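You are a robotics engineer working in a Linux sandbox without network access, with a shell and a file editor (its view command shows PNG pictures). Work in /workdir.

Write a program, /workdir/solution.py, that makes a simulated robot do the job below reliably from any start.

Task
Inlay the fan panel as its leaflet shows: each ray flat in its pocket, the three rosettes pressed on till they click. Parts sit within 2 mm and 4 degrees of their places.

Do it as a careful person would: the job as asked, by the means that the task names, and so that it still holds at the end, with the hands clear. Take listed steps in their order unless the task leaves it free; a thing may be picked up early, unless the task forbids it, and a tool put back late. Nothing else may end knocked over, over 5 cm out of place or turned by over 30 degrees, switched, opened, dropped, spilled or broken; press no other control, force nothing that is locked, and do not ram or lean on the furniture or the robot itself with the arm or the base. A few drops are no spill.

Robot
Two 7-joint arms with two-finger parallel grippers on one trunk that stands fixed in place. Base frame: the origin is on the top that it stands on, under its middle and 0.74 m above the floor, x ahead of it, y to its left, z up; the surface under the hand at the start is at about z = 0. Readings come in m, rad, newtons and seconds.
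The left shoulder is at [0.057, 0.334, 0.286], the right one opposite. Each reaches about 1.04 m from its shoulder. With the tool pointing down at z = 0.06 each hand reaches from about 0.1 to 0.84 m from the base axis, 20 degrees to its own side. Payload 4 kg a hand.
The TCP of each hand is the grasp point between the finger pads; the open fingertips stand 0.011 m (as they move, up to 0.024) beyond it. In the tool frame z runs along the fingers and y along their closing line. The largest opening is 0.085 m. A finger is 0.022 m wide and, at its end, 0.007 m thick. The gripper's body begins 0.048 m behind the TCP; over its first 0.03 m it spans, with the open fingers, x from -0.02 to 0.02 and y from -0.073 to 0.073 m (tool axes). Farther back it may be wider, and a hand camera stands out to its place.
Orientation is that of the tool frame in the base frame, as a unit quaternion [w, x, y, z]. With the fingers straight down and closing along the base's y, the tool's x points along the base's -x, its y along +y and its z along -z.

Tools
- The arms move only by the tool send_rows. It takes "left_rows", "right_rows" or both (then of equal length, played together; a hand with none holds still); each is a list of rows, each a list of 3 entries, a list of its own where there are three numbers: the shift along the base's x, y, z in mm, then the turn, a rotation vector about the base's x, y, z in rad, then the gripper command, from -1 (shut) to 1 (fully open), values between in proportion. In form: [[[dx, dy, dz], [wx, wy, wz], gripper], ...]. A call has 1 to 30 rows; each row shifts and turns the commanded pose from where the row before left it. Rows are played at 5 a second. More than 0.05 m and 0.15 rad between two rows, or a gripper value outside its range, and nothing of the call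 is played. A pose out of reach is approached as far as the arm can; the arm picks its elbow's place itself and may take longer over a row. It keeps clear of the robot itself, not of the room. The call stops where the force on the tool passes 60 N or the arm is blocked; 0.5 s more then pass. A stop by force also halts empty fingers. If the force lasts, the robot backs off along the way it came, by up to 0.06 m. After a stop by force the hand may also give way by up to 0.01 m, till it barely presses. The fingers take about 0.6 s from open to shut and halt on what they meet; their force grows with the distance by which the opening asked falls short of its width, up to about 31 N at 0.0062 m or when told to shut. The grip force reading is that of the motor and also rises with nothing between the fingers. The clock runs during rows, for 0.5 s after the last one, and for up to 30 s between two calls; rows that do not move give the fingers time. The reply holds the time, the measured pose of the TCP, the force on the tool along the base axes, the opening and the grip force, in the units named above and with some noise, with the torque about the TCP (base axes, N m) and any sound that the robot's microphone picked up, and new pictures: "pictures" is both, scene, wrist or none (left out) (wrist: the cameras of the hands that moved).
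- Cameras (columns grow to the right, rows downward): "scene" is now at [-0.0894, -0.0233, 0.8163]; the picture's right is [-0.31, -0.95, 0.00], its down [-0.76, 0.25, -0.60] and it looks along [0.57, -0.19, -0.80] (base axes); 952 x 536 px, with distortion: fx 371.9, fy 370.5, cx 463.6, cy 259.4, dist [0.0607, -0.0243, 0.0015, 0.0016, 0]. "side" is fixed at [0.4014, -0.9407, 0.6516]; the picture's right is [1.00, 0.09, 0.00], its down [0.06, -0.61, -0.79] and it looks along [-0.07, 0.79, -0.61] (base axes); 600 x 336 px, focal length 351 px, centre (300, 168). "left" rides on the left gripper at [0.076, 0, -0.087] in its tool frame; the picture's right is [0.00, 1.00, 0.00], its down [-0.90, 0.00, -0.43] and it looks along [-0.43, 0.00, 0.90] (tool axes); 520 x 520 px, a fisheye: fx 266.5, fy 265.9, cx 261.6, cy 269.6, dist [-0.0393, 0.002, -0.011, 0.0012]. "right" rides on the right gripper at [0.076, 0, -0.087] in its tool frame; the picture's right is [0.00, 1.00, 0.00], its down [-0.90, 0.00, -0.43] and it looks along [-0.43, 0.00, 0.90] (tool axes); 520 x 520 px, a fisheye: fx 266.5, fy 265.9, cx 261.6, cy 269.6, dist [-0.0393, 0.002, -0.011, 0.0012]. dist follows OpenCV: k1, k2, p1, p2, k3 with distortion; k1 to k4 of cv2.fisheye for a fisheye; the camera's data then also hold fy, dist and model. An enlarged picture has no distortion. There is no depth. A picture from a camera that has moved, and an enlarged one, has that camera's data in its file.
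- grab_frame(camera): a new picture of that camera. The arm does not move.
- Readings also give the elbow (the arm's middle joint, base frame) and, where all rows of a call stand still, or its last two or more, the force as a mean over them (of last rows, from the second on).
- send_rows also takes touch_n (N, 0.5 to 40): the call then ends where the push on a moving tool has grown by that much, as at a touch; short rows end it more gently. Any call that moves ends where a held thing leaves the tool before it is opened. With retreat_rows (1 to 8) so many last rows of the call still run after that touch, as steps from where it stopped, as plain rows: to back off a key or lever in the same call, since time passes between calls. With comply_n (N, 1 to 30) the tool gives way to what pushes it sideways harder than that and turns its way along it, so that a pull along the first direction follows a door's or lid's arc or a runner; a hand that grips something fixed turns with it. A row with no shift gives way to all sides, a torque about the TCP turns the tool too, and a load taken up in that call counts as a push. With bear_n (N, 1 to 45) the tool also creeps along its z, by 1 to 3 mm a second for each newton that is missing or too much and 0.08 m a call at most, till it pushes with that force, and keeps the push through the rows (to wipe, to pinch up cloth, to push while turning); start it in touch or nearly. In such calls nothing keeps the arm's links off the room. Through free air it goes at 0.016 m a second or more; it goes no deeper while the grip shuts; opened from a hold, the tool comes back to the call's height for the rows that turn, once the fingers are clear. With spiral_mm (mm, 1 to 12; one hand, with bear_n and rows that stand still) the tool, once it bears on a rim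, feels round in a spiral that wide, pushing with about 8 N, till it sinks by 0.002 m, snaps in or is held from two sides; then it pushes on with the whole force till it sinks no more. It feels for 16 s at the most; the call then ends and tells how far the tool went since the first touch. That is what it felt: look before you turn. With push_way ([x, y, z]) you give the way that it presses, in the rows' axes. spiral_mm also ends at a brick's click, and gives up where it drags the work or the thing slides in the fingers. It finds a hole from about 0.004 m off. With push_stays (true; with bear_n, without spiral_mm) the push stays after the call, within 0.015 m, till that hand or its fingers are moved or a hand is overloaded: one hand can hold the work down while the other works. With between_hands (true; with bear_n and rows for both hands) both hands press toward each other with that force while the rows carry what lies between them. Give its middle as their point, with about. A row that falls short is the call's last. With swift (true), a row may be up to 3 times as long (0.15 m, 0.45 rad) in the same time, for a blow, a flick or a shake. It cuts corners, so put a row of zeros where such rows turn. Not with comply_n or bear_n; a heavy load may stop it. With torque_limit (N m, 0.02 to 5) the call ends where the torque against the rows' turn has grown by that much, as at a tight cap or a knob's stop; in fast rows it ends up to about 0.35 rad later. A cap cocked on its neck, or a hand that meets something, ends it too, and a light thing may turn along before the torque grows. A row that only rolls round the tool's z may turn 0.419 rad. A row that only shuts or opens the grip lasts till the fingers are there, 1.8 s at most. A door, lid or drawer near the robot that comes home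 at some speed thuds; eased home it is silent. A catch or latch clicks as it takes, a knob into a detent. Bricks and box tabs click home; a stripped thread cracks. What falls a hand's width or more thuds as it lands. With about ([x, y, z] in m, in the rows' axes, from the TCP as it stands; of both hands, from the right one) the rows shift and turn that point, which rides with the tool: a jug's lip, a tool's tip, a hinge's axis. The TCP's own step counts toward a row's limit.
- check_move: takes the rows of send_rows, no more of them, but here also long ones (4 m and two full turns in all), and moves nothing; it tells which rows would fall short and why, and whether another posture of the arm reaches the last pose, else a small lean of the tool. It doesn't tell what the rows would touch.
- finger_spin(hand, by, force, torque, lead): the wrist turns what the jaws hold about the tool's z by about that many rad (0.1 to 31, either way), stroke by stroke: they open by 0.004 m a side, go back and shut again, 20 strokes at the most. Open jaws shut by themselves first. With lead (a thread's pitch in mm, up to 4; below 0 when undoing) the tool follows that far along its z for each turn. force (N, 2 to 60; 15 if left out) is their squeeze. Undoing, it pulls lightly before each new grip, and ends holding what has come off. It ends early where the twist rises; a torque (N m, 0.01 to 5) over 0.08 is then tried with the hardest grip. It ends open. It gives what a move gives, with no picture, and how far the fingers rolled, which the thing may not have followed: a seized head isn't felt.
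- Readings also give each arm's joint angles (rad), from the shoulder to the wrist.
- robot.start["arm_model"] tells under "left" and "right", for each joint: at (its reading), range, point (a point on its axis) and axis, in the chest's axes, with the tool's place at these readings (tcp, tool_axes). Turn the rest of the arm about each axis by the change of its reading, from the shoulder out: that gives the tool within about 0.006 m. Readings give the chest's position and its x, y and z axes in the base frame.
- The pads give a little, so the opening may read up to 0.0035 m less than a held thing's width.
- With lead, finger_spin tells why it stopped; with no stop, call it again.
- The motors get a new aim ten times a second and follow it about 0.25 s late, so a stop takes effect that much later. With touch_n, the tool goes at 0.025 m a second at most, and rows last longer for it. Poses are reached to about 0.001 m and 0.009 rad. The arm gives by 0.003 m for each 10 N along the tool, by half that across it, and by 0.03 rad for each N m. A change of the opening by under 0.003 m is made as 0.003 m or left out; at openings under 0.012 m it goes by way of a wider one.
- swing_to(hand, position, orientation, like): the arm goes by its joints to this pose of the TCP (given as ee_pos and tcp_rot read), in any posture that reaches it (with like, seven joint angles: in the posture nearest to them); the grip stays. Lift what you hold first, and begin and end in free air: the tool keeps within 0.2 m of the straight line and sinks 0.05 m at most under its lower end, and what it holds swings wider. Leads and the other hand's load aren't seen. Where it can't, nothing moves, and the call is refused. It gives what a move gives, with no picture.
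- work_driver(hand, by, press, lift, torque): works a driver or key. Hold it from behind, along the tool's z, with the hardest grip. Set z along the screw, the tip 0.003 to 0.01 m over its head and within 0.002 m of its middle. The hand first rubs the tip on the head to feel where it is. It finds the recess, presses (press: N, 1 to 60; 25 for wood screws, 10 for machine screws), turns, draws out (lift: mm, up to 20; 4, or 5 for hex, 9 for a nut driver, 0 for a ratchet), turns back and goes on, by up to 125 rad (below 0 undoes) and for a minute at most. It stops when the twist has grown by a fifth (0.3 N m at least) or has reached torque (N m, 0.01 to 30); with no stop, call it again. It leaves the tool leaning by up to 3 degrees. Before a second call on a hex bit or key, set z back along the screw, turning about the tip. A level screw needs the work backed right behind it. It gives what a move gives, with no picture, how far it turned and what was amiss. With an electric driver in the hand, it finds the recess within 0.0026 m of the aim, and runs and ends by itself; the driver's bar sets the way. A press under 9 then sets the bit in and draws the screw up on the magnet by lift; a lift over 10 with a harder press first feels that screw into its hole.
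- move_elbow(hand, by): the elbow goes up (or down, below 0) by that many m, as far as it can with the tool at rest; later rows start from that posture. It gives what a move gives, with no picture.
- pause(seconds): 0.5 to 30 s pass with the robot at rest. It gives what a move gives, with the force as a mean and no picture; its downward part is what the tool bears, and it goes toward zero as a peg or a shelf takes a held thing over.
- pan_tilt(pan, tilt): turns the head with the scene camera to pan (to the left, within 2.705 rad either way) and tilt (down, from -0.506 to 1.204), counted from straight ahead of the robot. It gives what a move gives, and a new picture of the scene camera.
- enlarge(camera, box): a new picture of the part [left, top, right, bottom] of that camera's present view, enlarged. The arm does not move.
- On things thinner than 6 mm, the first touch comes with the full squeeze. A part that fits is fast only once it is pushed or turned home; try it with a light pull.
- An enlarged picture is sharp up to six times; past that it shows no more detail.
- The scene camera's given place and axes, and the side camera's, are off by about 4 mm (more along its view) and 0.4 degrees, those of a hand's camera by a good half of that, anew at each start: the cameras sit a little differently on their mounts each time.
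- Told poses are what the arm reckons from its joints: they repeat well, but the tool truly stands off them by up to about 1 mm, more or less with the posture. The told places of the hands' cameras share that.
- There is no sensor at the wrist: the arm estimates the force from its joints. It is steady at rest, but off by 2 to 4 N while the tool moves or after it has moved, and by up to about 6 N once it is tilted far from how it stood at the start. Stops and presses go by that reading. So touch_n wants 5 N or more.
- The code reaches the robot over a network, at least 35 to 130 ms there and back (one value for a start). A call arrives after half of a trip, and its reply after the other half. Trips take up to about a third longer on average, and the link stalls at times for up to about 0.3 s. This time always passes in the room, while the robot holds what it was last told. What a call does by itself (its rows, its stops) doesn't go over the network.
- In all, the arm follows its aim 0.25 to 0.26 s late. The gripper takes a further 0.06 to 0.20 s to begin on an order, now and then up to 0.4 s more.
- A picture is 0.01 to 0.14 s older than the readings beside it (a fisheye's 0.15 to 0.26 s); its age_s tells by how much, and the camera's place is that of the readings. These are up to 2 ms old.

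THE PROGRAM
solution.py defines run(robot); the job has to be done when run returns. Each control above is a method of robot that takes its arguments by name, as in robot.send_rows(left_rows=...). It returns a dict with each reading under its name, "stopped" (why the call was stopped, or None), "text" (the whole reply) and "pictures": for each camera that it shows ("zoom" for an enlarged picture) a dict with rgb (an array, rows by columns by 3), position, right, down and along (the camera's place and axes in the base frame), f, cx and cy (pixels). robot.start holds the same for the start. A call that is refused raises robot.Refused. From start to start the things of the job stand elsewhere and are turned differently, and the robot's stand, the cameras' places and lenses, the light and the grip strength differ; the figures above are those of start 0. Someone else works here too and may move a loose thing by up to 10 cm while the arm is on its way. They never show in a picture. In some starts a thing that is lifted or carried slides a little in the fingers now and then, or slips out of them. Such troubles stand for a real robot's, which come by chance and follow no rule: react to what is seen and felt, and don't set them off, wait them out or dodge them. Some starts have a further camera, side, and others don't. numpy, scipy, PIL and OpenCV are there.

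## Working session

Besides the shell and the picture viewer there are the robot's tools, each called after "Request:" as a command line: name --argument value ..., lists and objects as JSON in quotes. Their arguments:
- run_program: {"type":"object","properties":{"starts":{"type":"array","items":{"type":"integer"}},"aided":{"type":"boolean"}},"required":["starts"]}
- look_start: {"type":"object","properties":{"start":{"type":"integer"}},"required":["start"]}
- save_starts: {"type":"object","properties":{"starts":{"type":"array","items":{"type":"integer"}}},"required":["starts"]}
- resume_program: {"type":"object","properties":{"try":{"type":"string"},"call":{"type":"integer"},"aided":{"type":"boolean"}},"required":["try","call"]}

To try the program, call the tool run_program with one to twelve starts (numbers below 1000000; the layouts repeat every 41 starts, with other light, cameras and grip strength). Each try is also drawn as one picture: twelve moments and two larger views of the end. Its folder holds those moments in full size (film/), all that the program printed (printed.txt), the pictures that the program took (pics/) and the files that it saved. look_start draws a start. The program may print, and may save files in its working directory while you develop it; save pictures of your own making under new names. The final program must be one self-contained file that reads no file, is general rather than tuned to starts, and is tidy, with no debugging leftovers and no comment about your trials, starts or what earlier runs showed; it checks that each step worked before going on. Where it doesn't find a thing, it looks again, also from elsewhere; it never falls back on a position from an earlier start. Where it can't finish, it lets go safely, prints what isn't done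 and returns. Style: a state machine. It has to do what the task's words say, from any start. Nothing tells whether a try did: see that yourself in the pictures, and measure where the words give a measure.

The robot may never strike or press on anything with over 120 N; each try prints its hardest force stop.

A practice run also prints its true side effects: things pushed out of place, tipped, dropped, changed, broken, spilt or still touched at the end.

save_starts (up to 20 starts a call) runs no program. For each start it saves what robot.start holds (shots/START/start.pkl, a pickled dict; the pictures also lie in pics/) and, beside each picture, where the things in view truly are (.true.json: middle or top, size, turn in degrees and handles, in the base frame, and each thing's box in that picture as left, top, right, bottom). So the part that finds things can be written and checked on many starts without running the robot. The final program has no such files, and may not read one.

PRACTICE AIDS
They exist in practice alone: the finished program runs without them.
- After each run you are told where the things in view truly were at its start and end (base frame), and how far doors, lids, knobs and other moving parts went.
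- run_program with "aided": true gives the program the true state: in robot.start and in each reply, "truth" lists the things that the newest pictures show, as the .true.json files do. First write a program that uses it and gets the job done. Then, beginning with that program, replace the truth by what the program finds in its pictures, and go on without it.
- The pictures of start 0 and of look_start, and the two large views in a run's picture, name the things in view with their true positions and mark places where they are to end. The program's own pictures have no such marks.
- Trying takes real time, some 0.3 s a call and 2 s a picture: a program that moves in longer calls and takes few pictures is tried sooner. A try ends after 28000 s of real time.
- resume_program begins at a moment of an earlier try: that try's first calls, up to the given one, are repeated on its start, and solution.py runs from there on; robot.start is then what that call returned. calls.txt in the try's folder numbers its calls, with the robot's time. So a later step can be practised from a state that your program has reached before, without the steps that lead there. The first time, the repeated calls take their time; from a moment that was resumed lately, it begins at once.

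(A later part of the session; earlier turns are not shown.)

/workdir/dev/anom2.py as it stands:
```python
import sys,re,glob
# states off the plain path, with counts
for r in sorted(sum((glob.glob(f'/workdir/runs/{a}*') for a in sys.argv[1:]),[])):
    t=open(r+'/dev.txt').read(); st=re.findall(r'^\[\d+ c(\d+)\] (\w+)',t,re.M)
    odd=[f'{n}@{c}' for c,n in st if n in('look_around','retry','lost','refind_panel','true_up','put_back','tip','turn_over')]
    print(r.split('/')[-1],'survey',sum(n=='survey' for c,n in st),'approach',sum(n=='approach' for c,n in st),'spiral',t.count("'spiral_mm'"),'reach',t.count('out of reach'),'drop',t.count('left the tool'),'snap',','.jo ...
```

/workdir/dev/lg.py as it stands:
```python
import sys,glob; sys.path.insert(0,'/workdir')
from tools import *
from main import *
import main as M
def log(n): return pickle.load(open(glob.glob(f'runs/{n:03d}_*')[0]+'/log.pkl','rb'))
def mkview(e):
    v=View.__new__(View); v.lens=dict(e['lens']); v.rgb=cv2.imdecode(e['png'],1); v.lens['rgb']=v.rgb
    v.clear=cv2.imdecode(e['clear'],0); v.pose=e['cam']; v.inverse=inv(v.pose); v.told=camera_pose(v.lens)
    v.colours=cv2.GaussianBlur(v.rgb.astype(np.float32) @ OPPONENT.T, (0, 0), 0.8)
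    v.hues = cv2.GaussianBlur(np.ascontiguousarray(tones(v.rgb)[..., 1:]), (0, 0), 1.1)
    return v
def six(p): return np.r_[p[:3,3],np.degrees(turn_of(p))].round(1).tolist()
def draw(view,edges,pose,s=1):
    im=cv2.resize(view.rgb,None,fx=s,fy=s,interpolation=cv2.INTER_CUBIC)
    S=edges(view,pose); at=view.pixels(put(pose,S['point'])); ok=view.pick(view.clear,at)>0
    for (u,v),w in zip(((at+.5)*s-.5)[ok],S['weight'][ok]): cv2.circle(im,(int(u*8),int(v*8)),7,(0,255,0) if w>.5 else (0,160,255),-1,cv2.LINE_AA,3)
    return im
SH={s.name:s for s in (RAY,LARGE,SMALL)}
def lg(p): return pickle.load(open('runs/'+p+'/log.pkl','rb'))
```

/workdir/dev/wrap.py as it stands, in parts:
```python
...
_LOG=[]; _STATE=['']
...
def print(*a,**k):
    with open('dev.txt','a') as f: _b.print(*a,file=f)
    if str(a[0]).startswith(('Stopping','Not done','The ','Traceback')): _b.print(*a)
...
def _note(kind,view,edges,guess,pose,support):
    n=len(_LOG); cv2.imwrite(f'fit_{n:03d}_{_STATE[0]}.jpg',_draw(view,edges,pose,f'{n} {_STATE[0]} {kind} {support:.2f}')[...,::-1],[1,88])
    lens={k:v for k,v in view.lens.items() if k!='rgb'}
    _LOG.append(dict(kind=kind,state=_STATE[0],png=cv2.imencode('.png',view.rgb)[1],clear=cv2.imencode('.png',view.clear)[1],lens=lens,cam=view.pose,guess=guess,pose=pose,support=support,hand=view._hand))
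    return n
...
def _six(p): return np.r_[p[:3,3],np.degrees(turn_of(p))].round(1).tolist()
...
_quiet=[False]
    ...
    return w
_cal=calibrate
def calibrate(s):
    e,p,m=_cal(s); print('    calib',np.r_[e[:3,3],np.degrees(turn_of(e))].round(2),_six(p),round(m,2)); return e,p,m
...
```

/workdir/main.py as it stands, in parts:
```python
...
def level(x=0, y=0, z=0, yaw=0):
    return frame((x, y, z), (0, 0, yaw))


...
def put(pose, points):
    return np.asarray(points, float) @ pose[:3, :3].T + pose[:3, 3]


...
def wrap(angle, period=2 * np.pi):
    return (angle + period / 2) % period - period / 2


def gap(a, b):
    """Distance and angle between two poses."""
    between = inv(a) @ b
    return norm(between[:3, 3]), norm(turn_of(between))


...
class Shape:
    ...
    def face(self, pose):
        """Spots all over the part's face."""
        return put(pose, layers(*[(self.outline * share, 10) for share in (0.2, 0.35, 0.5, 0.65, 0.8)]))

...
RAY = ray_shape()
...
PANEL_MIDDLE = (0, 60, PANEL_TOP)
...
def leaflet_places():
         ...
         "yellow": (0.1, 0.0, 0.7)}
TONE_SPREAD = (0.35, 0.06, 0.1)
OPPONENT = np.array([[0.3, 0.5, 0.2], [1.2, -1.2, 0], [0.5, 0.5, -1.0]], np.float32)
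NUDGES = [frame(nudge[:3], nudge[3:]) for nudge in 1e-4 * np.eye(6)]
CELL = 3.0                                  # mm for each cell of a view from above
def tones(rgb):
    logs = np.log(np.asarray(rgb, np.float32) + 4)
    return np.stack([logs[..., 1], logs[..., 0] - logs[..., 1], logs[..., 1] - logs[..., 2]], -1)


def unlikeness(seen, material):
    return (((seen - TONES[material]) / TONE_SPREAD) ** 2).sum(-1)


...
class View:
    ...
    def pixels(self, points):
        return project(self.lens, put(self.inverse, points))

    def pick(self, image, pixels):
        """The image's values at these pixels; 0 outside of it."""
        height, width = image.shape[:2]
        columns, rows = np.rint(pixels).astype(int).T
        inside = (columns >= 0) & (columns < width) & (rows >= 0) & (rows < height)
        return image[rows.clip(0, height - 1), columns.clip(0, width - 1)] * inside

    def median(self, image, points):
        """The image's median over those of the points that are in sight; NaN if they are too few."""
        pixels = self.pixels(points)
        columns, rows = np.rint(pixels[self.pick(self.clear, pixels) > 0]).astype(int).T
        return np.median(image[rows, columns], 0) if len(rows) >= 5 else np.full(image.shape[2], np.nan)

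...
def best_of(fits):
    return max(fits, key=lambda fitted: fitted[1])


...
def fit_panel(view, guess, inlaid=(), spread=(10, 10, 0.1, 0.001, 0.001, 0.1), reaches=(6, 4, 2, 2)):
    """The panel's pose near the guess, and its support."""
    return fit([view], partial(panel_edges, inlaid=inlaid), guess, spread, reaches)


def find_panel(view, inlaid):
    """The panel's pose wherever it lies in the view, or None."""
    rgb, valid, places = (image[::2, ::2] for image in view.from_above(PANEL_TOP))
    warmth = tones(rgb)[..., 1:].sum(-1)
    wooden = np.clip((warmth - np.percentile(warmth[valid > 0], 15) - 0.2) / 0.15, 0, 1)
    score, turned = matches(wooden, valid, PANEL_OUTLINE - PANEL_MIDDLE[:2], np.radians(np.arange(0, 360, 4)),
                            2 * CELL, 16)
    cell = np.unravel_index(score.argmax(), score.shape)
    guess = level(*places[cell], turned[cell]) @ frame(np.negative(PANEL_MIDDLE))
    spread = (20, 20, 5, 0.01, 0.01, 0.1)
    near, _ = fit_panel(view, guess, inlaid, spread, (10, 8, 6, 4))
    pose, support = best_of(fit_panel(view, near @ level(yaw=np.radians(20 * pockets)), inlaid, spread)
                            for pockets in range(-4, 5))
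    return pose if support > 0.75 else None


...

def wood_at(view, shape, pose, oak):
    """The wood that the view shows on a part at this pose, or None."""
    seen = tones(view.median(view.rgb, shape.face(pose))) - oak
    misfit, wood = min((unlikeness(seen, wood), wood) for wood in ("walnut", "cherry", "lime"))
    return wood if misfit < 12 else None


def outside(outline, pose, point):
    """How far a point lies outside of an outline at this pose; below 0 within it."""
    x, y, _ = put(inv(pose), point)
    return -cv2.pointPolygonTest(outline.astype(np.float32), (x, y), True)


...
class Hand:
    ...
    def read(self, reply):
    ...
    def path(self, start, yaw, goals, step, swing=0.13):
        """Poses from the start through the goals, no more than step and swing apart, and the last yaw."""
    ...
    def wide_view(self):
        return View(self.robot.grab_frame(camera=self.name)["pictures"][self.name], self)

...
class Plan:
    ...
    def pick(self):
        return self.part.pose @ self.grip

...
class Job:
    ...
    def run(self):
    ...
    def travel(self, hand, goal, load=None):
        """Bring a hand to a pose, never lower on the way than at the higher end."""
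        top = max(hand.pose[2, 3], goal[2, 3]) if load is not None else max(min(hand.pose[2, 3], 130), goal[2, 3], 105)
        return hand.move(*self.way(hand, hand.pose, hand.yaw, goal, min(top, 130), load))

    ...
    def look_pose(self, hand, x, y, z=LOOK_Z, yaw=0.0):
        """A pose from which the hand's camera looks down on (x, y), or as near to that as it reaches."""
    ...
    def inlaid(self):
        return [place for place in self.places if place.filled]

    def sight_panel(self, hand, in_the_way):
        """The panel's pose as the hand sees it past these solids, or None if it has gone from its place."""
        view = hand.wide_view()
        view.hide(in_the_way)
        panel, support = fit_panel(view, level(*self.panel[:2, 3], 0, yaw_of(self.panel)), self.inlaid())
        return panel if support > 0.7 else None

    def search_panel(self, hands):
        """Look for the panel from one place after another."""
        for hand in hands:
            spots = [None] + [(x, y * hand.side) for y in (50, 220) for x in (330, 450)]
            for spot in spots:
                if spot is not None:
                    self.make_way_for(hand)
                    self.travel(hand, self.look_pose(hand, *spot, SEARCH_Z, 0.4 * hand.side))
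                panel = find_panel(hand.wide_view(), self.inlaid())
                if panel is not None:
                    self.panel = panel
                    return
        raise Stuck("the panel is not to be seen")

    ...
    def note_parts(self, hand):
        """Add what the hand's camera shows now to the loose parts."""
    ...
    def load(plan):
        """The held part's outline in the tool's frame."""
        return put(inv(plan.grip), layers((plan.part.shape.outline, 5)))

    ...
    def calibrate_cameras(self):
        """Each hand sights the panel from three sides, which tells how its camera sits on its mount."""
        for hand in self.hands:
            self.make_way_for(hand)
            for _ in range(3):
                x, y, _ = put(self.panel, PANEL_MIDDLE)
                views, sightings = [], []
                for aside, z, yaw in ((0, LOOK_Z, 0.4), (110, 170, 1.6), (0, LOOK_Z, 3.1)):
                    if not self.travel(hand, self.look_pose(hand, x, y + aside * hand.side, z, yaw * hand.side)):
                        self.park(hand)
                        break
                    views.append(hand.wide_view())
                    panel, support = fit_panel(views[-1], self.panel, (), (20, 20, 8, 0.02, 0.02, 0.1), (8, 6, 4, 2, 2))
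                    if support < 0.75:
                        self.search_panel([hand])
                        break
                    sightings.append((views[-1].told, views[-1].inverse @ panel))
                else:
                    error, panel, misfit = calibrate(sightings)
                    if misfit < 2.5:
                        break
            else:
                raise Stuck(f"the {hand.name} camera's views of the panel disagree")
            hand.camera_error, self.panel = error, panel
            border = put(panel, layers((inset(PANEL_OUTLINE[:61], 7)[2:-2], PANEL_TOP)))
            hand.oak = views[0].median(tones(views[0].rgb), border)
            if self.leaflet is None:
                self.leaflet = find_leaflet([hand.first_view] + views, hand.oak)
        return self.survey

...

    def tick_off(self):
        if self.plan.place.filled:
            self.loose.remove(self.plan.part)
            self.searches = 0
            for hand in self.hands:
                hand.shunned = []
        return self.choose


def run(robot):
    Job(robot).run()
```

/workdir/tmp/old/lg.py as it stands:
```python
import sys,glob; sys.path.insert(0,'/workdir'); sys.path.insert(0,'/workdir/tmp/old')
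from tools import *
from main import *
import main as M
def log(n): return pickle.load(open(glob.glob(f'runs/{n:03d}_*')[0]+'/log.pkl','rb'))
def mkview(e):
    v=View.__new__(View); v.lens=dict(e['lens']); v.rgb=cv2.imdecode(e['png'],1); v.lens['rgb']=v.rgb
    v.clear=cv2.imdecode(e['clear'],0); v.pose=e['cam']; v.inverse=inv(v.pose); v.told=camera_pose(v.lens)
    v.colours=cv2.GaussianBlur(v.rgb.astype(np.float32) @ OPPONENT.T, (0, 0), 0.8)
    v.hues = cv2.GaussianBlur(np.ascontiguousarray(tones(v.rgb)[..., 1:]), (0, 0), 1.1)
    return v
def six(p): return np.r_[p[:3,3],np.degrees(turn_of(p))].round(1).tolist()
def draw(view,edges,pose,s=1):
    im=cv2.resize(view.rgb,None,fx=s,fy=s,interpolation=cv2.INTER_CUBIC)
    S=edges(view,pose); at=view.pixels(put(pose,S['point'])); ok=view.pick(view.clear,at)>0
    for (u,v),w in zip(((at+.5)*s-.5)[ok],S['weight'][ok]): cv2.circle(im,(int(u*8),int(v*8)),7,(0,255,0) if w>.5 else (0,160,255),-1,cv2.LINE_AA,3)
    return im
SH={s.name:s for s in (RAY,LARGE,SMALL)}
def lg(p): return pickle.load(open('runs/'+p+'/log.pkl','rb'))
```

```bash
cd /workdir && python3 dev/anom2.py 042 | cut -c1-400; grep -E "^\[|panel|calib" runs/042_start32/dev.txt | head -90 | cut -c1-150
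```

```text
042_start32 survey 1 approach 13 spiral 23 reach 0 drop 0 snap  refind_panel@96 retry@98 retry@184 retry@197 retry@209 retry@221 put_back@222 retry@275 retry@287 retry@299 retry@311 put_back@312 retry@344 retry@358 retry@372 retry@385 put_back@386 retry@419 retry@432 retry@444 retry@456 put_back@457 retry@487 retry@499 retry@513 retry@526 put_back@527 retry@582 retry@594 retry@606 Stopping: the li
042_start33 survey 1 approach 13 spiral 0 reach 0 drop 0 snap 26,22,14 look_around@60
042_start35 survey 1 approach 14 spiral 0 reach 0 drop 1 snap 26,22,14 lost@122 look_around@122 look_around@227
042_start36 survey 1 approach 12 spiral 1 reach 0 drop 0 snap 22,22,22
042_start37 survey 1 approach 12 spiral 1 reach 0 drop 0 snap 30,22,22 retry@309
042_start39 survey 1 approach 14 spiral 0 reach 0 drop 1 snap 26,22,18 lost@173 look_around@173 look_around@229 retry@295
042_start40 survey 1 approach 12 spiral 1 reach 0 drop 0 snap 26,26,18
042_start42 survey 1 approach 12 spiral 1 reach 0 drop 0 snap 26,14,10
[0 c0] find_panel 
    #0 find panel [239.6, -105.7, -2.1, -0.1, 0.1, -106.2]
[0 c1] calibrate_cameras 
    #1 panel sup 0.78 [238.5, -105.5, -1.8, -0.0, -0.0, -106.2]
    #2 panel sup 0.80 [236.3, -104.0, -3.9, 0.2, -1.0, -106.2]
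    #3 panel sup 0.81 [238.1, -100.4, -2.3, 0.2, -0.6, -106.2]
    calib [ 2.91  0.7  -2.2   0.1  -0.08 -0.03] [238.7, -102.9, 0.0, -0.0, -0.0, -106.2] 2.11
    #4 panel sup 0.78 [238.7, -102.2, -3.6, -0.4, -0.3, -106.3]
    #5 panel sup 0.86 [240.2, -101.2, -3.9, 0.3, -0.4, -106.4]
    #6 panel sup 0.80 [239.4, -99.5, -4.2, 0.3, -0.4, -106.4]
    calib [ 0.7   1.3  -3.32 -0.14  0.09  0.06] [238.8, -100.7, 0.0, -0.0, -0.0, -106.4] 0.69
[32 c17] survey leaflet [ 536.845 -107.155    0.   ]
[63 c29] choose 
[70 c32] approach left walnut ray in pocket 9 cost 28 from [521. 245.  10.] lean 9
[76 c37] grasp 
[86 c41] carry 
[91 c43] align 
    #18 panel sup 0.87 [238.7, -100.5, -0.1, -0.1, 0.0, -106.3]
    #20 panel sup 0.87 [238.6, -100.2, -0.1, -0.0, 0.0, -106.3]
[93 c47] lay_in 
[99 c51] press_flat 
[102 c54] tick_off 
[102 c54] choose 
[108 c57] approach right walnut ray in pocket 5 cost 25 from [ 389. -453.    9.] lean 0
[116 c63] grasp 
[121 c67] carry 
[130 c70] align 
    #25 panel sup 0.84 [239.1, -102.4, 0.1, 0.1, -0.1, -106.3]
    #28 panel sup 0.82 [239.1, -102.1, 0.1, 0.1, -0.1, -106.2]
[132 c74] lay_in 
[139 c78] press_flat 
[142 c81] tick_off 
[142 c81] choose 
[149 c84] approach left walnut ray in pocket 1 cost 20 from [352. 191.   9.] lean 10
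[154 c89] grasp 
[159 c93] carry 
[163 c95] align 
    #33 panel sup 0.65 [238.9, -100.2, -0.0, -0.0, 0.0, -106.4]
[163 c96] refind_panel 
    #34 find panel [238.7, -100.8, 0.0, -0.3, 0.2, -86.4]
[165 c98] retry 
[167 c99] carry 
[169 c101] align 
    #36 panel sup 0.98 [238.9, -100.5, -0.1, 0.0, 0.0, -86.3]
    #38 panel sup 0.93 [238.6, -100.1, -0.1, 0.0, 0.1, -86.3]
[170 c105] lay_in 
[176 c109] press_flat 
[180 c112] tick_off 
[180 c112] choose 
[188 c115] approach right cherry ray in pocket 3 cost 12 from [ 316. -384.    7.] lean 0
[192 c120] grasp 
[197 c124] carry 
[200 c126] align 
    #43 panel sup 0.97 [239.3, -102.6, 0.1, 0.0, -0.1, -86.3]
    #45 panel sup 0.94 [239.1, -102.3, 0.1, 0.1, -0.1, -86.3]
[202 c130] lay_in 
[207 c134] press_flat 
[211 c137] tick_off 
[211 c137] choose 
[216 c140] approach left cherry ray in pocket 7 cost 11 from [232. 188.   8.] lean 5
[223 c145] grasp 
[228 c149] carry 
[236 c152] align 
    #50 panel sup 0.90 [238.1, -100.3, -0.1, -0.0, 0.0, -86.3]
    #52 panel sup 0.84 [238.0, -100.1, 0.0, 0.1, 0.0, -86.3]
[238 c156] lay_in 
[243 c160] press_flat 
[247 c163] tick_off 
[247 c163] choose 
[247 c164] approach left lime ray in pocket 8 cost 35 from [293. 190.   4.] lean 0
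[252 c169] grasp 
[257 c173] carry 
[259 c175] align 
    #57 panel sup 0.84 [238.3, -100.2, -0.1, -0.1, 0.0, -86.3]
    #59 panel sup 0.88 [238.2, -100.2, -0.1, -0.0, 0.0, -86.3]
[261 c179] lay_in 
[283 c184] retry 
[284 c185] carry 
[286 c187] align 
    #61 panel sup 0.84 [238.5, -100.3, -0.1, -0.0, 0.0, -86.3]
    #63 panel sup 0.86 [238.1, -100.1, -0.1, -0.0, 0.0, -86.3]
[287 c191] lay_in 
[311 c197] retry 
[312 c198] carry 
[313 c200] align 
    #65 panel sup 0.86 [238.4, -100.2, -0.1, -0.0, 0.0, -86.4]
    #67 panel sup 0.87 [238.4, -100.3, -0.2, -0.1, 0.0, -86.3]
[315 c204] lay_in 
[337 c209] retry 
[338 c210] carry 
```

```bash
cd /workdir && cat > dev/x.py <<'EOF'
import sys; sys.path.insert(0,'/workdir/dev')
from lg import *
L=lg('042_start32'); e=L[0]; v=mkview(e)
ims=[draw(v,M.panel_edges,e['pose'],2)[100:900,120:920]]
for k in range(-4,5):
    p,s=fit_panel(v,e['pose']@level(yaw=np.radians(20*k)),(),(20,20,5,0.01,0.01,0.1)); print(k,six(p),round(s,3))
for n in range(1,7):
    v2=mkview(L[n]); print(n,[round(fit_panel(v2,L[n]['pose']@level(yaw=np.radians(20*k)),(),(20,20,8,0.02,0.02,0.1),(8,6,4,2,2))[1],2) for k in (-1,0,1,2)])
ims.append(draw(mkview(L[1]),M.panel_edges,L[1]['pose'],2)[100:900,120:920])
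cv2.imwrite('v.png',np.hstack(ims)[...,::-1])
EOF
export OMP_NUM_THREADS=1 OPENBLAS_NUM_THREADS=1; python3 dev/x.py
```

```text
-4 [239.3, -105.8, -2.1, 0.3, -0.3, 173.9] 0.766
-3 [239.3, -105.8, -1.9, -0.4, 0.3, -166.2] 0.805
-2 [239.5, -105.8, -2.1, -0.2, 0.1, -146.2] 0.832
-1 [239.6, -105.8, -2.3, -0.1, -0.0, -126.2] 0.877
0 [239.6, -105.7, -2.1, -0.1, 0.1, -106.2] 0.879
1 [239.6, -105.7, -2.2, -0.1, 0.0, -86.2] 0.875
2 [239.5, -105.6, -2.2, -0.1, 0.1, -66.3] 0.849
3 [239.4, -105.5, -2.3, -0.2, 0.1, -46.3] 0.807
4 [239.5, -105.4, -2.6, -0.1, 0.1, -26.3] 0.795
1 [np.float64(0.7), np.float64(0.78), np.float64(0.98), np.float64(0.8)]
2 [np.float64(0.72), np.float64(0.8), np.float64(0.99), np.float64(0.86)]
3 [np.float64(0.73), np.float64(0.81), np.float64(0.96), np.float64(0.82)]
4 [np.float64(0.7), np.float64(0.78), np.float64(0.97), np.float64(0.79)]
5 [np.float64(0.8), np.float64(0.86), np.float64(0.99), np.float64(0.83)]
6 [np.float64(0.72), np.float64(0.8), np.float64(0.97), np.float64(0.82)]
```

View /workdir/v.png

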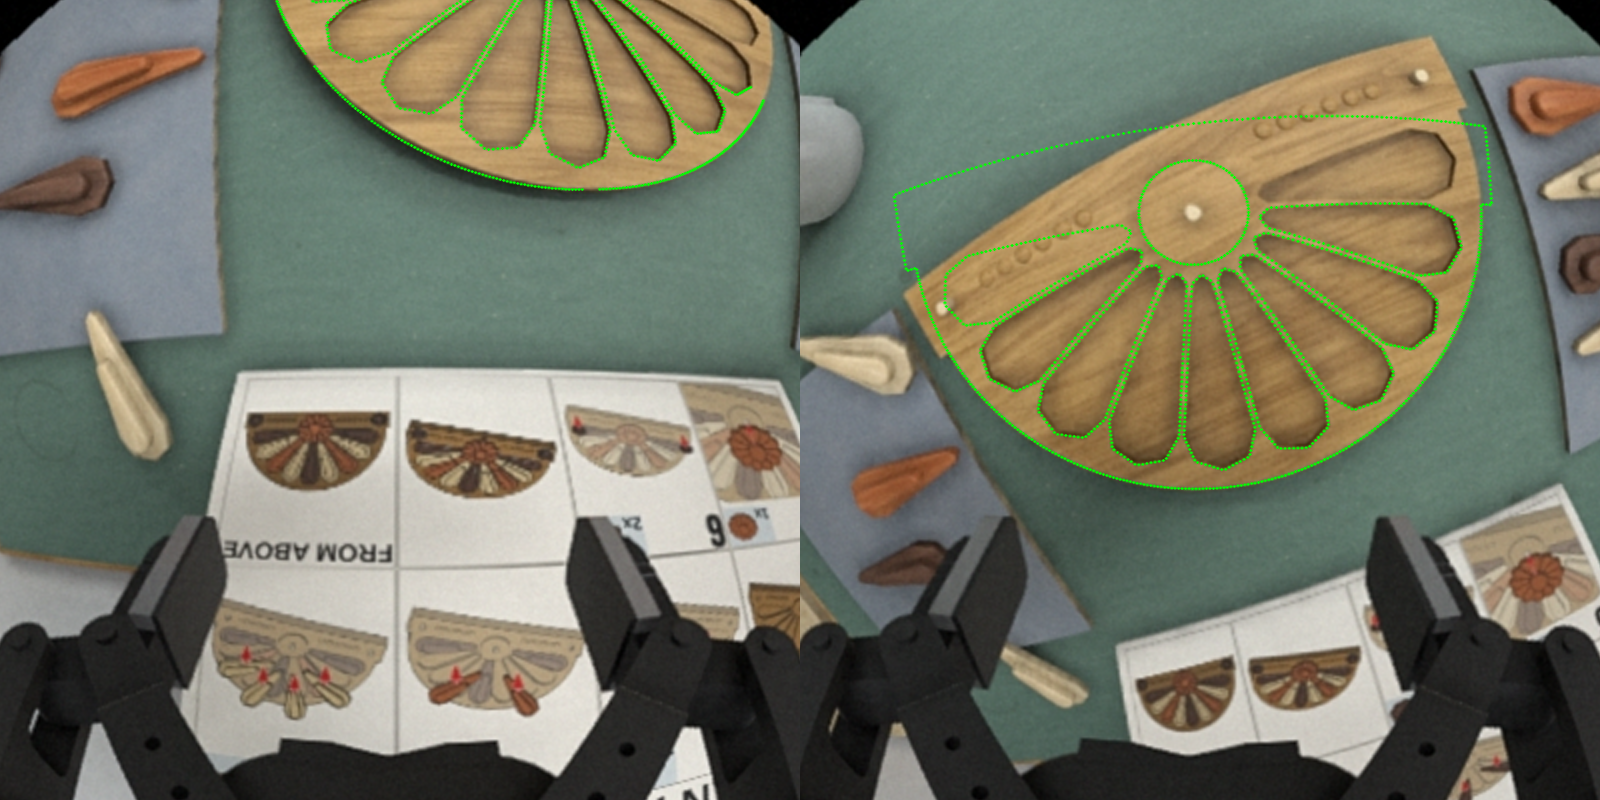

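```bash
cd /workdir && cat > dev/t_alias.py <<'EOF'
import sys; sys.path.insert(0,'/workdir/dev')
from lg import *
P={p.name:p for p in leaflet_places()}
runs=sorted(glob.glob('runs/03[79]*')+glob.glob('runs/04[012]*'))[int(sys.argv[1])::2]
for d in runs:
    L=pickle.load(open(d+'/log.pkl','rb')); out=[]
    for n,e in enumerate(L):
        if (e['kind']=='findpanel' and e['pose'] is not None) or (e['kind']=='panel' and e['state']=='calibrate_cameras'):
            v=mkview(e); inl=[P[x] for x in e.get('inlaid',())]
            if e['kind']=='findpanel' and n>3: continue
            s=sorted(fit_panel(v,e['pose']@level(yaw=np.radians(20*k)),inl,(20,20,5,0.01,0.01,0.1))[1] for k in (-1,0,1))
            out.append(('F' if e['kind']=='findpanel' else '')+'%.2f/%.2f'%(s[-1],s[-2])+('' if e['kind']=='findpanel' else '(%.2f)'%e['support']))
    print(d[5:],*out,flush=True)
EOF
export OMP_NUM_THREADS=1 OPENBLAS_NUM_THREADS=1; (python3 dev/t_alias.py 0 > tmp/al0.txt & python3 dev/t_alias.py 1 > tmp/al1.txt; wait); sort tmp/al0.txt tmp/al1.txt
```

```text
037_start10 F0.85/0.73 0.98/0.82(0.98) 0.99/0.86(0.99) 0.99/0.81(0.99) 0.96/0.80(0.96) 0.99/0.87(0.99) 0.97/0.79(0.97)
037_start11 F0.97/0.80 0.97/0.80(0.97) 0.99/0.78(0.99) 0.99/0.84(0.99) 0.98/0.80(0.98) 0.99/0.96(0.99) 0.97/0.82(0.97)
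037_start12 F0.96/0.78 0.98/0.81(0.98) 0.99/0.87(0.99) 0.97/0.82(0.97) 0.97/0.81(0.97) 0.98/0.87(0.98) 0.98/0.82(0.98)
037_start13 F0.91/0.76 0.97/0.80(0.97) 0.99/0.85(0.99) 0.96/0.81(0.96) 0.96/0.79(0.96) 0.99/0.87(0.99) 0.97/0.82(0.97)
037_start8 F0.96/0.81 0.97/0.79(0.97) 0.99/0.86(0.99) 0.97/0.81(0.97) 0.95/0.77(0.95) 0.98/0.86(0.98) 0.95/0.80(0.95)
037_start9 F0.95/0.77 0.97/0.79(0.97) 0.99/0.87(0.99) 0.97/0.78(0.97) 0.91/0.74(0.91) 0.99/0.86(0.99) 0.95/0.76(0.95)
039_start10 F0.85/0.73 0.97/0.82(0.97) 0.99/0.86(0.99) 0.99/0.81(0.99) 0.96/0.79(0.96) 0.99/0.87(0.99) 0.98/0.79(0.98)
039_start11 F0.97/0.80 0.96/0.80(0.96) 0.99/0.78(0.99) 0.99/0.83(0.99) 0.96/0.78(0.96) 0.99/0.95(0.99) 0.97/0.82(0.97)
039_start14 F0.93/0.76 0.96/0.79(0.96) 0.99/0.86(0.99) 0.96/0.80(0.96) 0.98/0.81(0.98) 0.99/0.87(0.99) 0.97/0.82(0.97)
039_start15 F0.97/0.82 0.97/0.79(0.97) 0.99/0.87(0.99) 0.96/0.81(0.96) 0.94/0.76(0.94) 0.97/0.86(0.97) 0.91/0.76(0.91)
039_start16 F0.96/0.88 0.97/0.80(0.97) 0.99/0.87(0.99) 0.98/0.83(0.98) 0.98/0.80(0.98) 0.99/0.87(0.99) 0.97/0.82(0.97)
039_start17 F0.93/0.78 0.98/0.80(0.98) 0.99/0.86(0.99) 0.96/0.81(0.96) 0.92/0.75(0.92) 0.97/0.85(0.97) 0.95/0.79(0.95)
040_start14 F0.93/0.76 0.97/0.80(0.97) 0.98/0.86(0.98) 0.96/0.80(0.96) 0.97/0.80(0.97) 0.99/0.87(0.99) 0.98/0.83(0.98)
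040_start16 F0.96/0.88 0.97/0.79(0.97) 0.99/0.87(0.99) 0.98/0.83(0.98) 0.97/0.80(0.97) 0.99/0.87(0.99) 0.96/0.81(0.96)
040_start19 F0.97/0.83 0.96/0.79(0.96) 0.97/0.85(0.97) 0.95/0.79(0.95) 0.97/0.79(0.97) 0.96/0.83(0.96) 0.96/0.80(0.96)
040_start21 F0.98/0.87 0.97/0.80(0.97) 0.99/0.86(0.99) 0.97/0.82(0.97) 0.99/0.82(0.99) 0.99/0.87(0.99) 0.97/0.83(0.97)
040_start22 F0.96/0.81 0.98/0.81(0.98) 0.99/0.87(0.99) 0.98/0.82(0.98) 0.95/0.79(0.95) 0.98/0.87(0.98) 0.97/0.81(0.97)
040_start23 F0.95/0.80 0.97/0.79(0.97) 0.99/0.78(0.99) 0.95/0.79(0.95) 0.97/0.79(0.97) 0.99/0.94(0.99) 0.96/0.80(0.96)
041_start24 F0.91/0.79 0.94/0.77(0.94) 0.98/0.93(0.98) 0.95/0.78(0.94) 0.96/0.80(0.96) 0.99/0.80(0.99) 0.98/0.82(0.98)
041_start25 F0.93/0.78 0.97/0.79(0.97) 0.99/0.86(0.99) 0.96/0.80(0.96) 0.96/0.79(0.96) 0.98/0.87(0.98) 0.97/0.82(0.97)
041_start26 F0.92/0.77 0.94/0.77(0.94) 0.98/0.92(0.98) 0.95/0.80(0.95) 0.98/0.82(0.98) 0.99/0.80(0.99) 0.96/0.80(0.96)
041_start27 F0.97/0.88 0.98/0.80(0.98) 0.99/0.86(0.99) 0.97/0.81(0.97) 0.97/0.80(0.97) 0.99/0.87(0.99) 0.98/0.82(0.98)
041_start28 F0.96/0.79 0.98/0.81(0.98) 0.99/0.87(0.99) 0.97/0.82(0.97) 0.98/0.81(0.98) 0.99/0.86(0.99) 0.98/0.83(0.98)
041_start29 F0.95/0.77 0.97/0.80(0.97) 0.99/0.79(0.99) 0.98/0.82(0.98) 0.97/0.79(0.97) 0.99/0.93(0.99) 0.98/0.82(0.98)
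041_start30 F0.97/0.85 0.96/0.80(0.96) 0.99/0.94(0.99) 0.99/0.82(0.99) 0.96/0.79(0.96) 0.99/0.79(0.99) 0.97/0.80(0.97)
041_start31 F0.97/0.80 0.99/0.81(0.99) 0.99/0.87(0.99) 0.98/0.83(0.98) 0.97/0.79(0.96) 0.98/0.86(0.98) 0.97/0.82(0.97)
042_start32 F0.88/0.88 0.98/0.78(0.78) 0.99/0.80(0.80) 0.96/0.81(0.81) 0.97/0.78(0.78) 0.99/0.86(0.86) 0.97/0.80(0.80)
042_start33 F0.98/0.89 0.98/0.81(0.98) 1.00/0.86(1.00) 0.97/0.82(0.97) 0.96/0.79(0.96) 0.98/0.87(0.98) 0.97/0.82(0.97)
042_start35 F0.97/0.82 0.97/0.80(0.97) 0.99/0.87(0.99) 0.98/0.82(0.98) 0.97/0.80(0.97) 0.99/0.87(0.99) 0.98/0.82(0.98)
042_start36 F0.94/0.81 0.96/0.79(0.96) 0.98/0.85(0.98) 0.94/0.79(0.94) 0.97/0.81(0.97) 0.98/0.87(0.98) 0.97/0.81(0.97)
042_start37 F0.96/0.80 0.98/0.81(0.98) 0.99/0.87(0.99) 0.97/0.82(0.97) 0.96/0.79(0.96) 0.99/0.87(0.99) 0.96/0.80(0.96)
042_start39 F0.91/0.74 0.96/0.78(0.96) 0.99/0.87(0.99) 0.97/0.81(0.96) 0.94/0.76(0.94) 0.98/0.86(0.98) 0.94/0.78(0.94)
042_start40 F0.88/0.74 0.96/0.78(0.96) 0.98/0.86(0.98) 0.94/0.78(0.94) 0.96/0.79(0.96) 0.99/0.87(0.99) 0.97/0.81(0.97)
042_start42 F0.96/0.83 0.98/0.80(0.98) 0.99/0.86(0.99) 0.97/0.81(0.97) 0.97/0.79(0.97) 0.99/0.87(0.99) 0.97/0.82(0.97)
```

```bash
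cd /workdir && python3 - <<'EOF'
s=open('main.py').read()
def rep(a,b):
    global s
    assert s.count(a)==1,(s.count(a),a)
    s=s.replace(a,b)
rep('''def find_panel(view, inlaid):
    """The panel's pose wherever it lies in the view, or None."""
''','''def fan_fits(view, guess, inlaid, *options):
    """Fits of the panel from starts that are whole pockets apart, the best first."""
    return sorted((fit_panel(view, guess @ level(yaw=np.radians(20 * pockets)), inlaid, *options)
                   for pockets in range(-4, 5)), key=lambda fitted: -fitted[1])


def find_panel(view, inlaid):
    """The panel's pose wherever it lies in the view; None unless that tells one pocket from the next."""
''')
rep('''    pose, support = best_of(fit_panel(view, near @ level(yaw=np.radians(20 * pockets)), inlaid, spread)
                            for pockets in range(-4, 5))
    return pose if support > 0.75 else None
''','''    (pose, support), *others = fan_fits(view, near, inlaid, spread)
    rival = max((rival for other, rival in others if gap(pose, other)[1] > 0.1), default=0.0)
    return pose if support > max(rival + 0.06, 0.75) else None
''')
rep('''                    panel, support = fit_panel(views[-1], self.panel, (), (20, 20, 8, 0.02, 0.02, 0.1), (8, 6, 4, 2, 2))
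''','''                    spread, reaches = (20, 20, 8, 0.02, 0.02, 0.1), (8, 6, 4, 2, 2)
                    panel, support = fan_fits(views[-1], self.panel, (), spread, reaches)[0]
''')
open('main.py','w').write(s)
EOF
cat > dev/t_insp.py <<'EOF'
import sys; sys.path.insert(0,'/workdir/dev')
from lg import *
from collections import Counter
PL=leaflet_places(); C=Counter(); W={}
MAT=("walnut","cherry","lime","oak","shaded oak")
for d in sorted(glob.glob('runs/039*')+glob.glob('runs/04[012]*')):
    if '042_start32' in d: continue
    L=pickle.load(open(d+'/log.pkl','rb')); k=0
    for n,e in enumerate(L):
        if e['kind']=='panel' and e['state'] in('align','calibrate_cameras') and e['support']>0.8:
            k+=1
            if k%2==0 or len(e['inlaid'])>9: continue
            oak=e['hand']['oak']
            if oak is None: oak=[x['hand']['oak'] for x in L if x['hand']['name']==e['hand']['name'] and x['hand']['oak'] is not None][0]
            v=mkview(e)
            for p in PL[:9]:
                pts=RAY.face(e['pose']@p.pose)
                if (v.pick(v.clear,v.pixels(pts))>0).mean()<0.6: continue
                seen=tones(v.median(v.rgb,pts))-oak
                m={x:unlikeness(seen,x) for x in MAT}; true=p.wood if p.name in e['inlaid'] else 'empty'
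                C[true,min(m,key=m.get)]+=1
                W.setdefault((true,p.wood),[]).append(m[p.wood]-min(m[x] for x in MAT if x!=p.wood))
for k in sorted(C): print(k,C[k])
for k in sorted(W): print(k,len(W[k]),np.percentile(W[k],[0,1,10,50,90,99,100]).round(1))
EOF
export OMP_NUM_THREADS=1 OPENBLAS_NUM_THREADS=1; python3 dev/t_insp.py
```

```text
('cherry', 'cherry') 254
('empty', 'lime') 2
('empty', 'oak') 1310
('empty', 'shaded oak') 77
('lime', 'lime') 227
('lime', 'oak') 2
('walnut', 'walnut') 469
('cherry', 'cherry') 254 [-21.3 -20.3 -18.  -15.4 -11.5  -9.3  -7.2]
('empty', 'cherry') 294 [ 8.  10.3 13.  16.1 19.3 21.4 23.1]
('empty', 'lime') 823 [-1.5  1.7  5.4 10.2 14.2 18.1 24.7]
('empty', 'walnut') 272 [ 4.3  5.1  7.3  9.4 11.7 13.9 16.8]
('lime', 'lime') 229 [-15.2 -13.8 -12.8 -10.3  -5.3  -2.6   1.9]
('walnut', 'walnut') 469 [-15.3 -14.5 -11.9  -9.3  -5.4  -1.3  -0.7]
```

```bash
cd /workdir && python3 - <<'EOF'
s=open('main.py').read()
def rep(a,b):
    global s
    assert s.count(a)==1,(s.count(a),a)
    s=s.replace(a,b)
rep('''def wood_at(view, shape, pose, oak):
    """The wood that the view shows on a part at this pose, or None."""
    seen = tones(view.median(view.rgb, shape.face(pose))) - oak
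    misfit, wood = min((unlikeness(seen, wood), wood) for wood in ("walnut", "cherry", "lime"))
    return wood if misfit < 12 else None
''','''def wood_at(view, shape, pose, oak):
    """The wood that the view shows on a part at this pose, or None."""
    seen = tones(view.median(view.rgb, shape.face(pose))) - oak
    misfit, wood = min((unlikeness(seen, wood), wood) for wood in WOODS)
    return wood if misfit < 12 else None


def amiss(view, place, panel, oak):
    """Whether the view plainly shows the bare panel at a place, or a wood that does not belong there."""
    seen = tones(view.median(view.rgb, place.shape.face(panel @ place.pose))) - oak
    return any(unlikeness(seen, other) + 4 < unlikeness(seen, place.wood) for other in (*WOODS, "oak", "shaded oak"))
''')
rep('''TONE_SPREAD = (0.35, 0.06, 0.1)
''','''TONE_SPREAD = (0.35, 0.06, 0.1)
WOODS = ("walnut", "cherry", "lime")
''')
rep('''        """Look for the panel from one place after another."""''','''        """Look for the panel from one place after another; gives the view that shows it."""''')
rep('''                panel = find_panel(hand.wide_view(), self.inlaid())
                if panel is not None:
                    self.panel = panel
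                    return
''','''                view = hand.wide_view()
                panel = find_panel(view, self.inlaid())
                if panel is not None:
                    self.panel = panel
                    return view
''')
i=s.index('    def tick_off(self):'); j=s.index('def run(robot):\n    Job')
s=s[:i]+'''    def tick_off(self):
        place = self.plan.place
        if not place.filled:
            return self.choose
        self.loose.remove(self.plan.part)
        self.searches = 0
        for hand in self.hands:
            hand.shunned = []
        step_done = all(other.filled for other in self.places if other.step == place.step)
        return self.inspect if step_done and place.shape is RAY else self.choose

    def inspect(self):
        """After a step with rays, see from above that each pocket so far holds the wood that belongs there."""
        hand = self.plan.hand
        self.travel(hand, self.look_pose(hand, *put(self.panel, PANEL_MIDDLE)[:2], yaw=hand.yaw))
        view = self.search_panel([hand])
        wrong = [place for place in self.inlaid() if amiss(view, place, self.panel, hand.oak)]
        for place in wrong:
            place.filled = False
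        if wrong:
            self.note_parts(hand)
        return self.choose


'''+s[j:]
open('main.py','w').write(s)
EOF
cat > dev/p_alias.py <<'EOF'

def _probe(job):
    survey=job.survey; once=[]
    def off():
        if not once: job.panel=job.panel@level(yaw=np.radians(-20)); once.append(1)
        return survey()
    job.survey=off
    job.run()
EOF
python3 - <<'EOF'
p='/workdir/dev/wrap.py'; s=open(p).read()
s=s.replace("_cal=calibrate\n","""_ff=fan_fits
def fan_fits(view,guess,inlaid,*o):
    q=_quiet[0]; _quiet[0]=True; fits=_ff(view,guess,inlaid,*o); _quiet[0]=q
    if not q: n=_note('panel',view,partial(panel_edges,inlaid=inlaid),guess,*fits[0]); _LOG[-1]['inlaid']=[]
    print('      fan',_six(fits[0][0]),[round(float(f[1]),2) for f in fits[:3]]); return fits
_am=amiss
def amiss(view,place,panel,oak):
    seen=tones(view.median(view.rgb,place.shape.face(panel@place.pose)))-oak; a=_am(view,place,panel,oak)
    print('      amiss',a,place.name,'%.1f'%(unlikeness(seen,place.wood)-min(unlikeness(seen,o) for o in (*WOODS,'oak','shaded oak') if o!=place.wood))); return a
_cal=calibrate
""")
open(p,'w').write(s)
EOF
cat main.py dev/wrap.py dev/p_alias.py > solution.py
```

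```text
(no output)
```

Request:
run_program --starts '[32,29]' --aided true

```text
start 32: the program ran to its end; ended at 635 s after 427 calls; force stops 0; side effects: none; picture: runs/043_start32/film.png
truly, at the start (base frame, m): fan panel middle [0.299, -0.098, 0.021], turned -86.0 degrees; walnut ray middle [0.351, 0.191, 0.021], turned -88.0 degrees; lime ray middle [0.211, -0.367, 0.021], turned 53.0 degrees; cherry ray middle [0.231, 0.187, 0.021], turned -88.0 degrees; lime ray middle [0.411, 0.192, 0.021], turned 92.0 degrees; walnut ray middle [0.388, -0.451, 0.021], turned 84.0 degrees; lime ray middle [0.545, -0.4, 0.017], turned 14.0 degrees; cherry ray middle [0.315, -0.383, 0.021], turned -90.0 degrees; lime ray middle [0.291, 0.188, 0.021], turned 92.0 degrees; walnut ray middle [0.525, 0.244, 0.018], turned -166.0 degrees; large rosette middle [0.243, -0.564, 0.019], turned -100.0 degrees; small rosette middle [0.251, 0.294, 0.02], turned -59.0 degrees; small rosette middle [0.337, 0.31, 0.02], turned -88.0 degrees; fan panel leaflet middle [0.634, -0.098, 0.133], turned -90.0 degrees; ray board middle [0.35, 0.235, 0.005], turned -88.0 degrees; rosette board middle [0.355, -0.435, 0.005], turned -90.0 degrees
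truly, at the end (base frame, m): fan panel middle [0.305, -0.072, 0.021], turned -82.0 degrees; walnut ray middle [0.274, -0.175, 0.032], turned -72.0 degrees; lime ray middle [0.342, -0.101, 0.032], turned -12.0 degrees; cherry ray middle [0.311, -0.007, 0.032], turned 48.0 degrees; lime ray middle [0.282, 0.012, 0.032], turned 68.0 degrees; walnut ray middle [0.343, -0.067, 0.032], turned 8.0 degrees; lime ray middle [0.305, -0.159, 0.032], turned -52.0 degrees; cherry ray middle [0.328, -0.133, 0.032], turned -32.0 degrees; lime ray middle [0.332, -0.034, 0.032], turned 28.0 degrees; walnut ray middle [0.248, 0.019, 0.032], turned 88.0 degrees; large rosette middle [0.244, -0.08, 0.043], turned -111.0 degrees; small rosette middle [0.239, -0.24, 0.039], turned 8.0 degrees; small rosette middle [0.196, 0.073, 0.039], turned -83.0 degrees; orange t-shirt middle [0.291, 0.477, 0.043], its own corners (two of the hem, then the upper outer ends) [[0.3, 0.383, 0.004], [0.274, 0.487, 0.002], [0.419, 0.397, 0.011], [0.225, 0.412, 0.001]], the middle of its top edge [0.324, 0.587, 0.004], 12% lying open; rosette board middle [0.355, -0.435, 0.005], turned -90.0 degrees; duster middle [0.557, 0.442, 0.018], its own corners [[0.616, 0.499, 0.003], [0.659, 0.422, 0.007], [0.42, 0.39, 0.001], [0.588, 0.515, 0.009]], 31% lying open
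The fan panel is inlaid.

start 29: the program ran to its end; ended at 472 s after 287 calls; force stops 0; side effects: none; picture: runs/043_start29/film.png
truly, at the start (base frame, m): fan panel middle [0.272, -0.024, 0.021], turned 15.0 degrees; walnut ray middle [0.355, 0.24, 0.021], turned -90.0 degrees; lime ray middle [0.245, -0.333, 0.021], turned 90.0 degrees; cherry ray middle [0.235, 0.24, 0.021], turned -90.0 degrees; lime ray middle [0.415, 0.24, 0.021], turned 90.0 degrees; walnut ray middle [0.385, -0.333, 0.021], turned 90.0 degrees; lime ray middle [0.518, -0.372, 0.021], turned -150.0 degrees; cherry ray middle [0.315, -0.333, 0.021], turned -90.0 degrees; lime ray middle [0.295, 0.24, 0.021], turned 90.0 degrees; walnut ray middle [0.513, 0.237, 0.02], turned 53.0 degrees; large rosette middle [0.242, -0.485, 0.02], turned 70.0 degrees; small rosette middle [0.255, 0.36, 0.02], turned -90.0 degrees; small rosette middle [0.408, 0.347, 0.02], turned 18.0 degrees; ray board middle [0.355, 0.285, 0.005], turned -90.0 degrees; fan panel leaflet middle [0.63, -0.069, 0.133], turned -91.0 degrees
truly, at the end (base frame, m): fan panel middle [0.272, -0.024, 0.021], turned 15.0 degrees; walnut ray middle [0.355, 0.241, 0.021], turned -90.0 degrees; lime ray middle [0.245, -0.333, 0.021], turned 90.0 degrees; cherry ray middle [0.235, 0.24, 0.021], turned -90.0 degrees; lime ray middle [0.415, 0.24, 0.021], turned 90.0 degrees; walnut ray middle [0.191, -0.057, 0.032], turned 164.0 degrees; lime ray middle [0.518, -0.372, 0.021], turned -150.0 degrees; cherry ray middle [0.315, -0.333, 0.021], turned -90.0 degrees; lime ray middle [0.295, 0.24, 0.021], turned 90.0 degrees; walnut ray middle [0.297, 0.016, 0.032], turned 85.0 degrees; large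 rosette middle [0.242, -0.485, 0.02], turned 70.0 degrees; small rosette middle [0.255, 0.36, 0.02], turned -90.0 degrees; small rosette middle [0.408, 0.347, 0.02], turned 18.0 degrees; orange t-shirt middle [0.291, 0.527, 0.043], its own corners (two of the hem, then the upper outer ends) [[0.3, 0.433, 0.004], [0.274, 0.537, 0.002], [0.419, 0.447, 0.011], [0.225, 0.462, 0.001]], the middle of its top edge [0.324, 0.637, 0.004], 12% lying open; duster middle [0.557, 0.492, 0.018], its own corners [[0.616, 0.549, 0.003], [0.659, 0.472, 0.007], [0.42, 0.44, 0.001], [0.587, 0.565, 0.009]], 31% lying open; rosette board middle [0.355, -0.385, 0.005], turned -90.0 degrees
Stopping: the walnut ray in pocket 1 won't go home
Not done: walnut ray in pocket 1, lime ray in pocket 2, cherry ray in pocket 3, lime ray in pocket 4, lime ray in pocket 6, cherry ray in pocket 7, lime ray in pocket 8, large rosette, right small rosette, left small rosette
```

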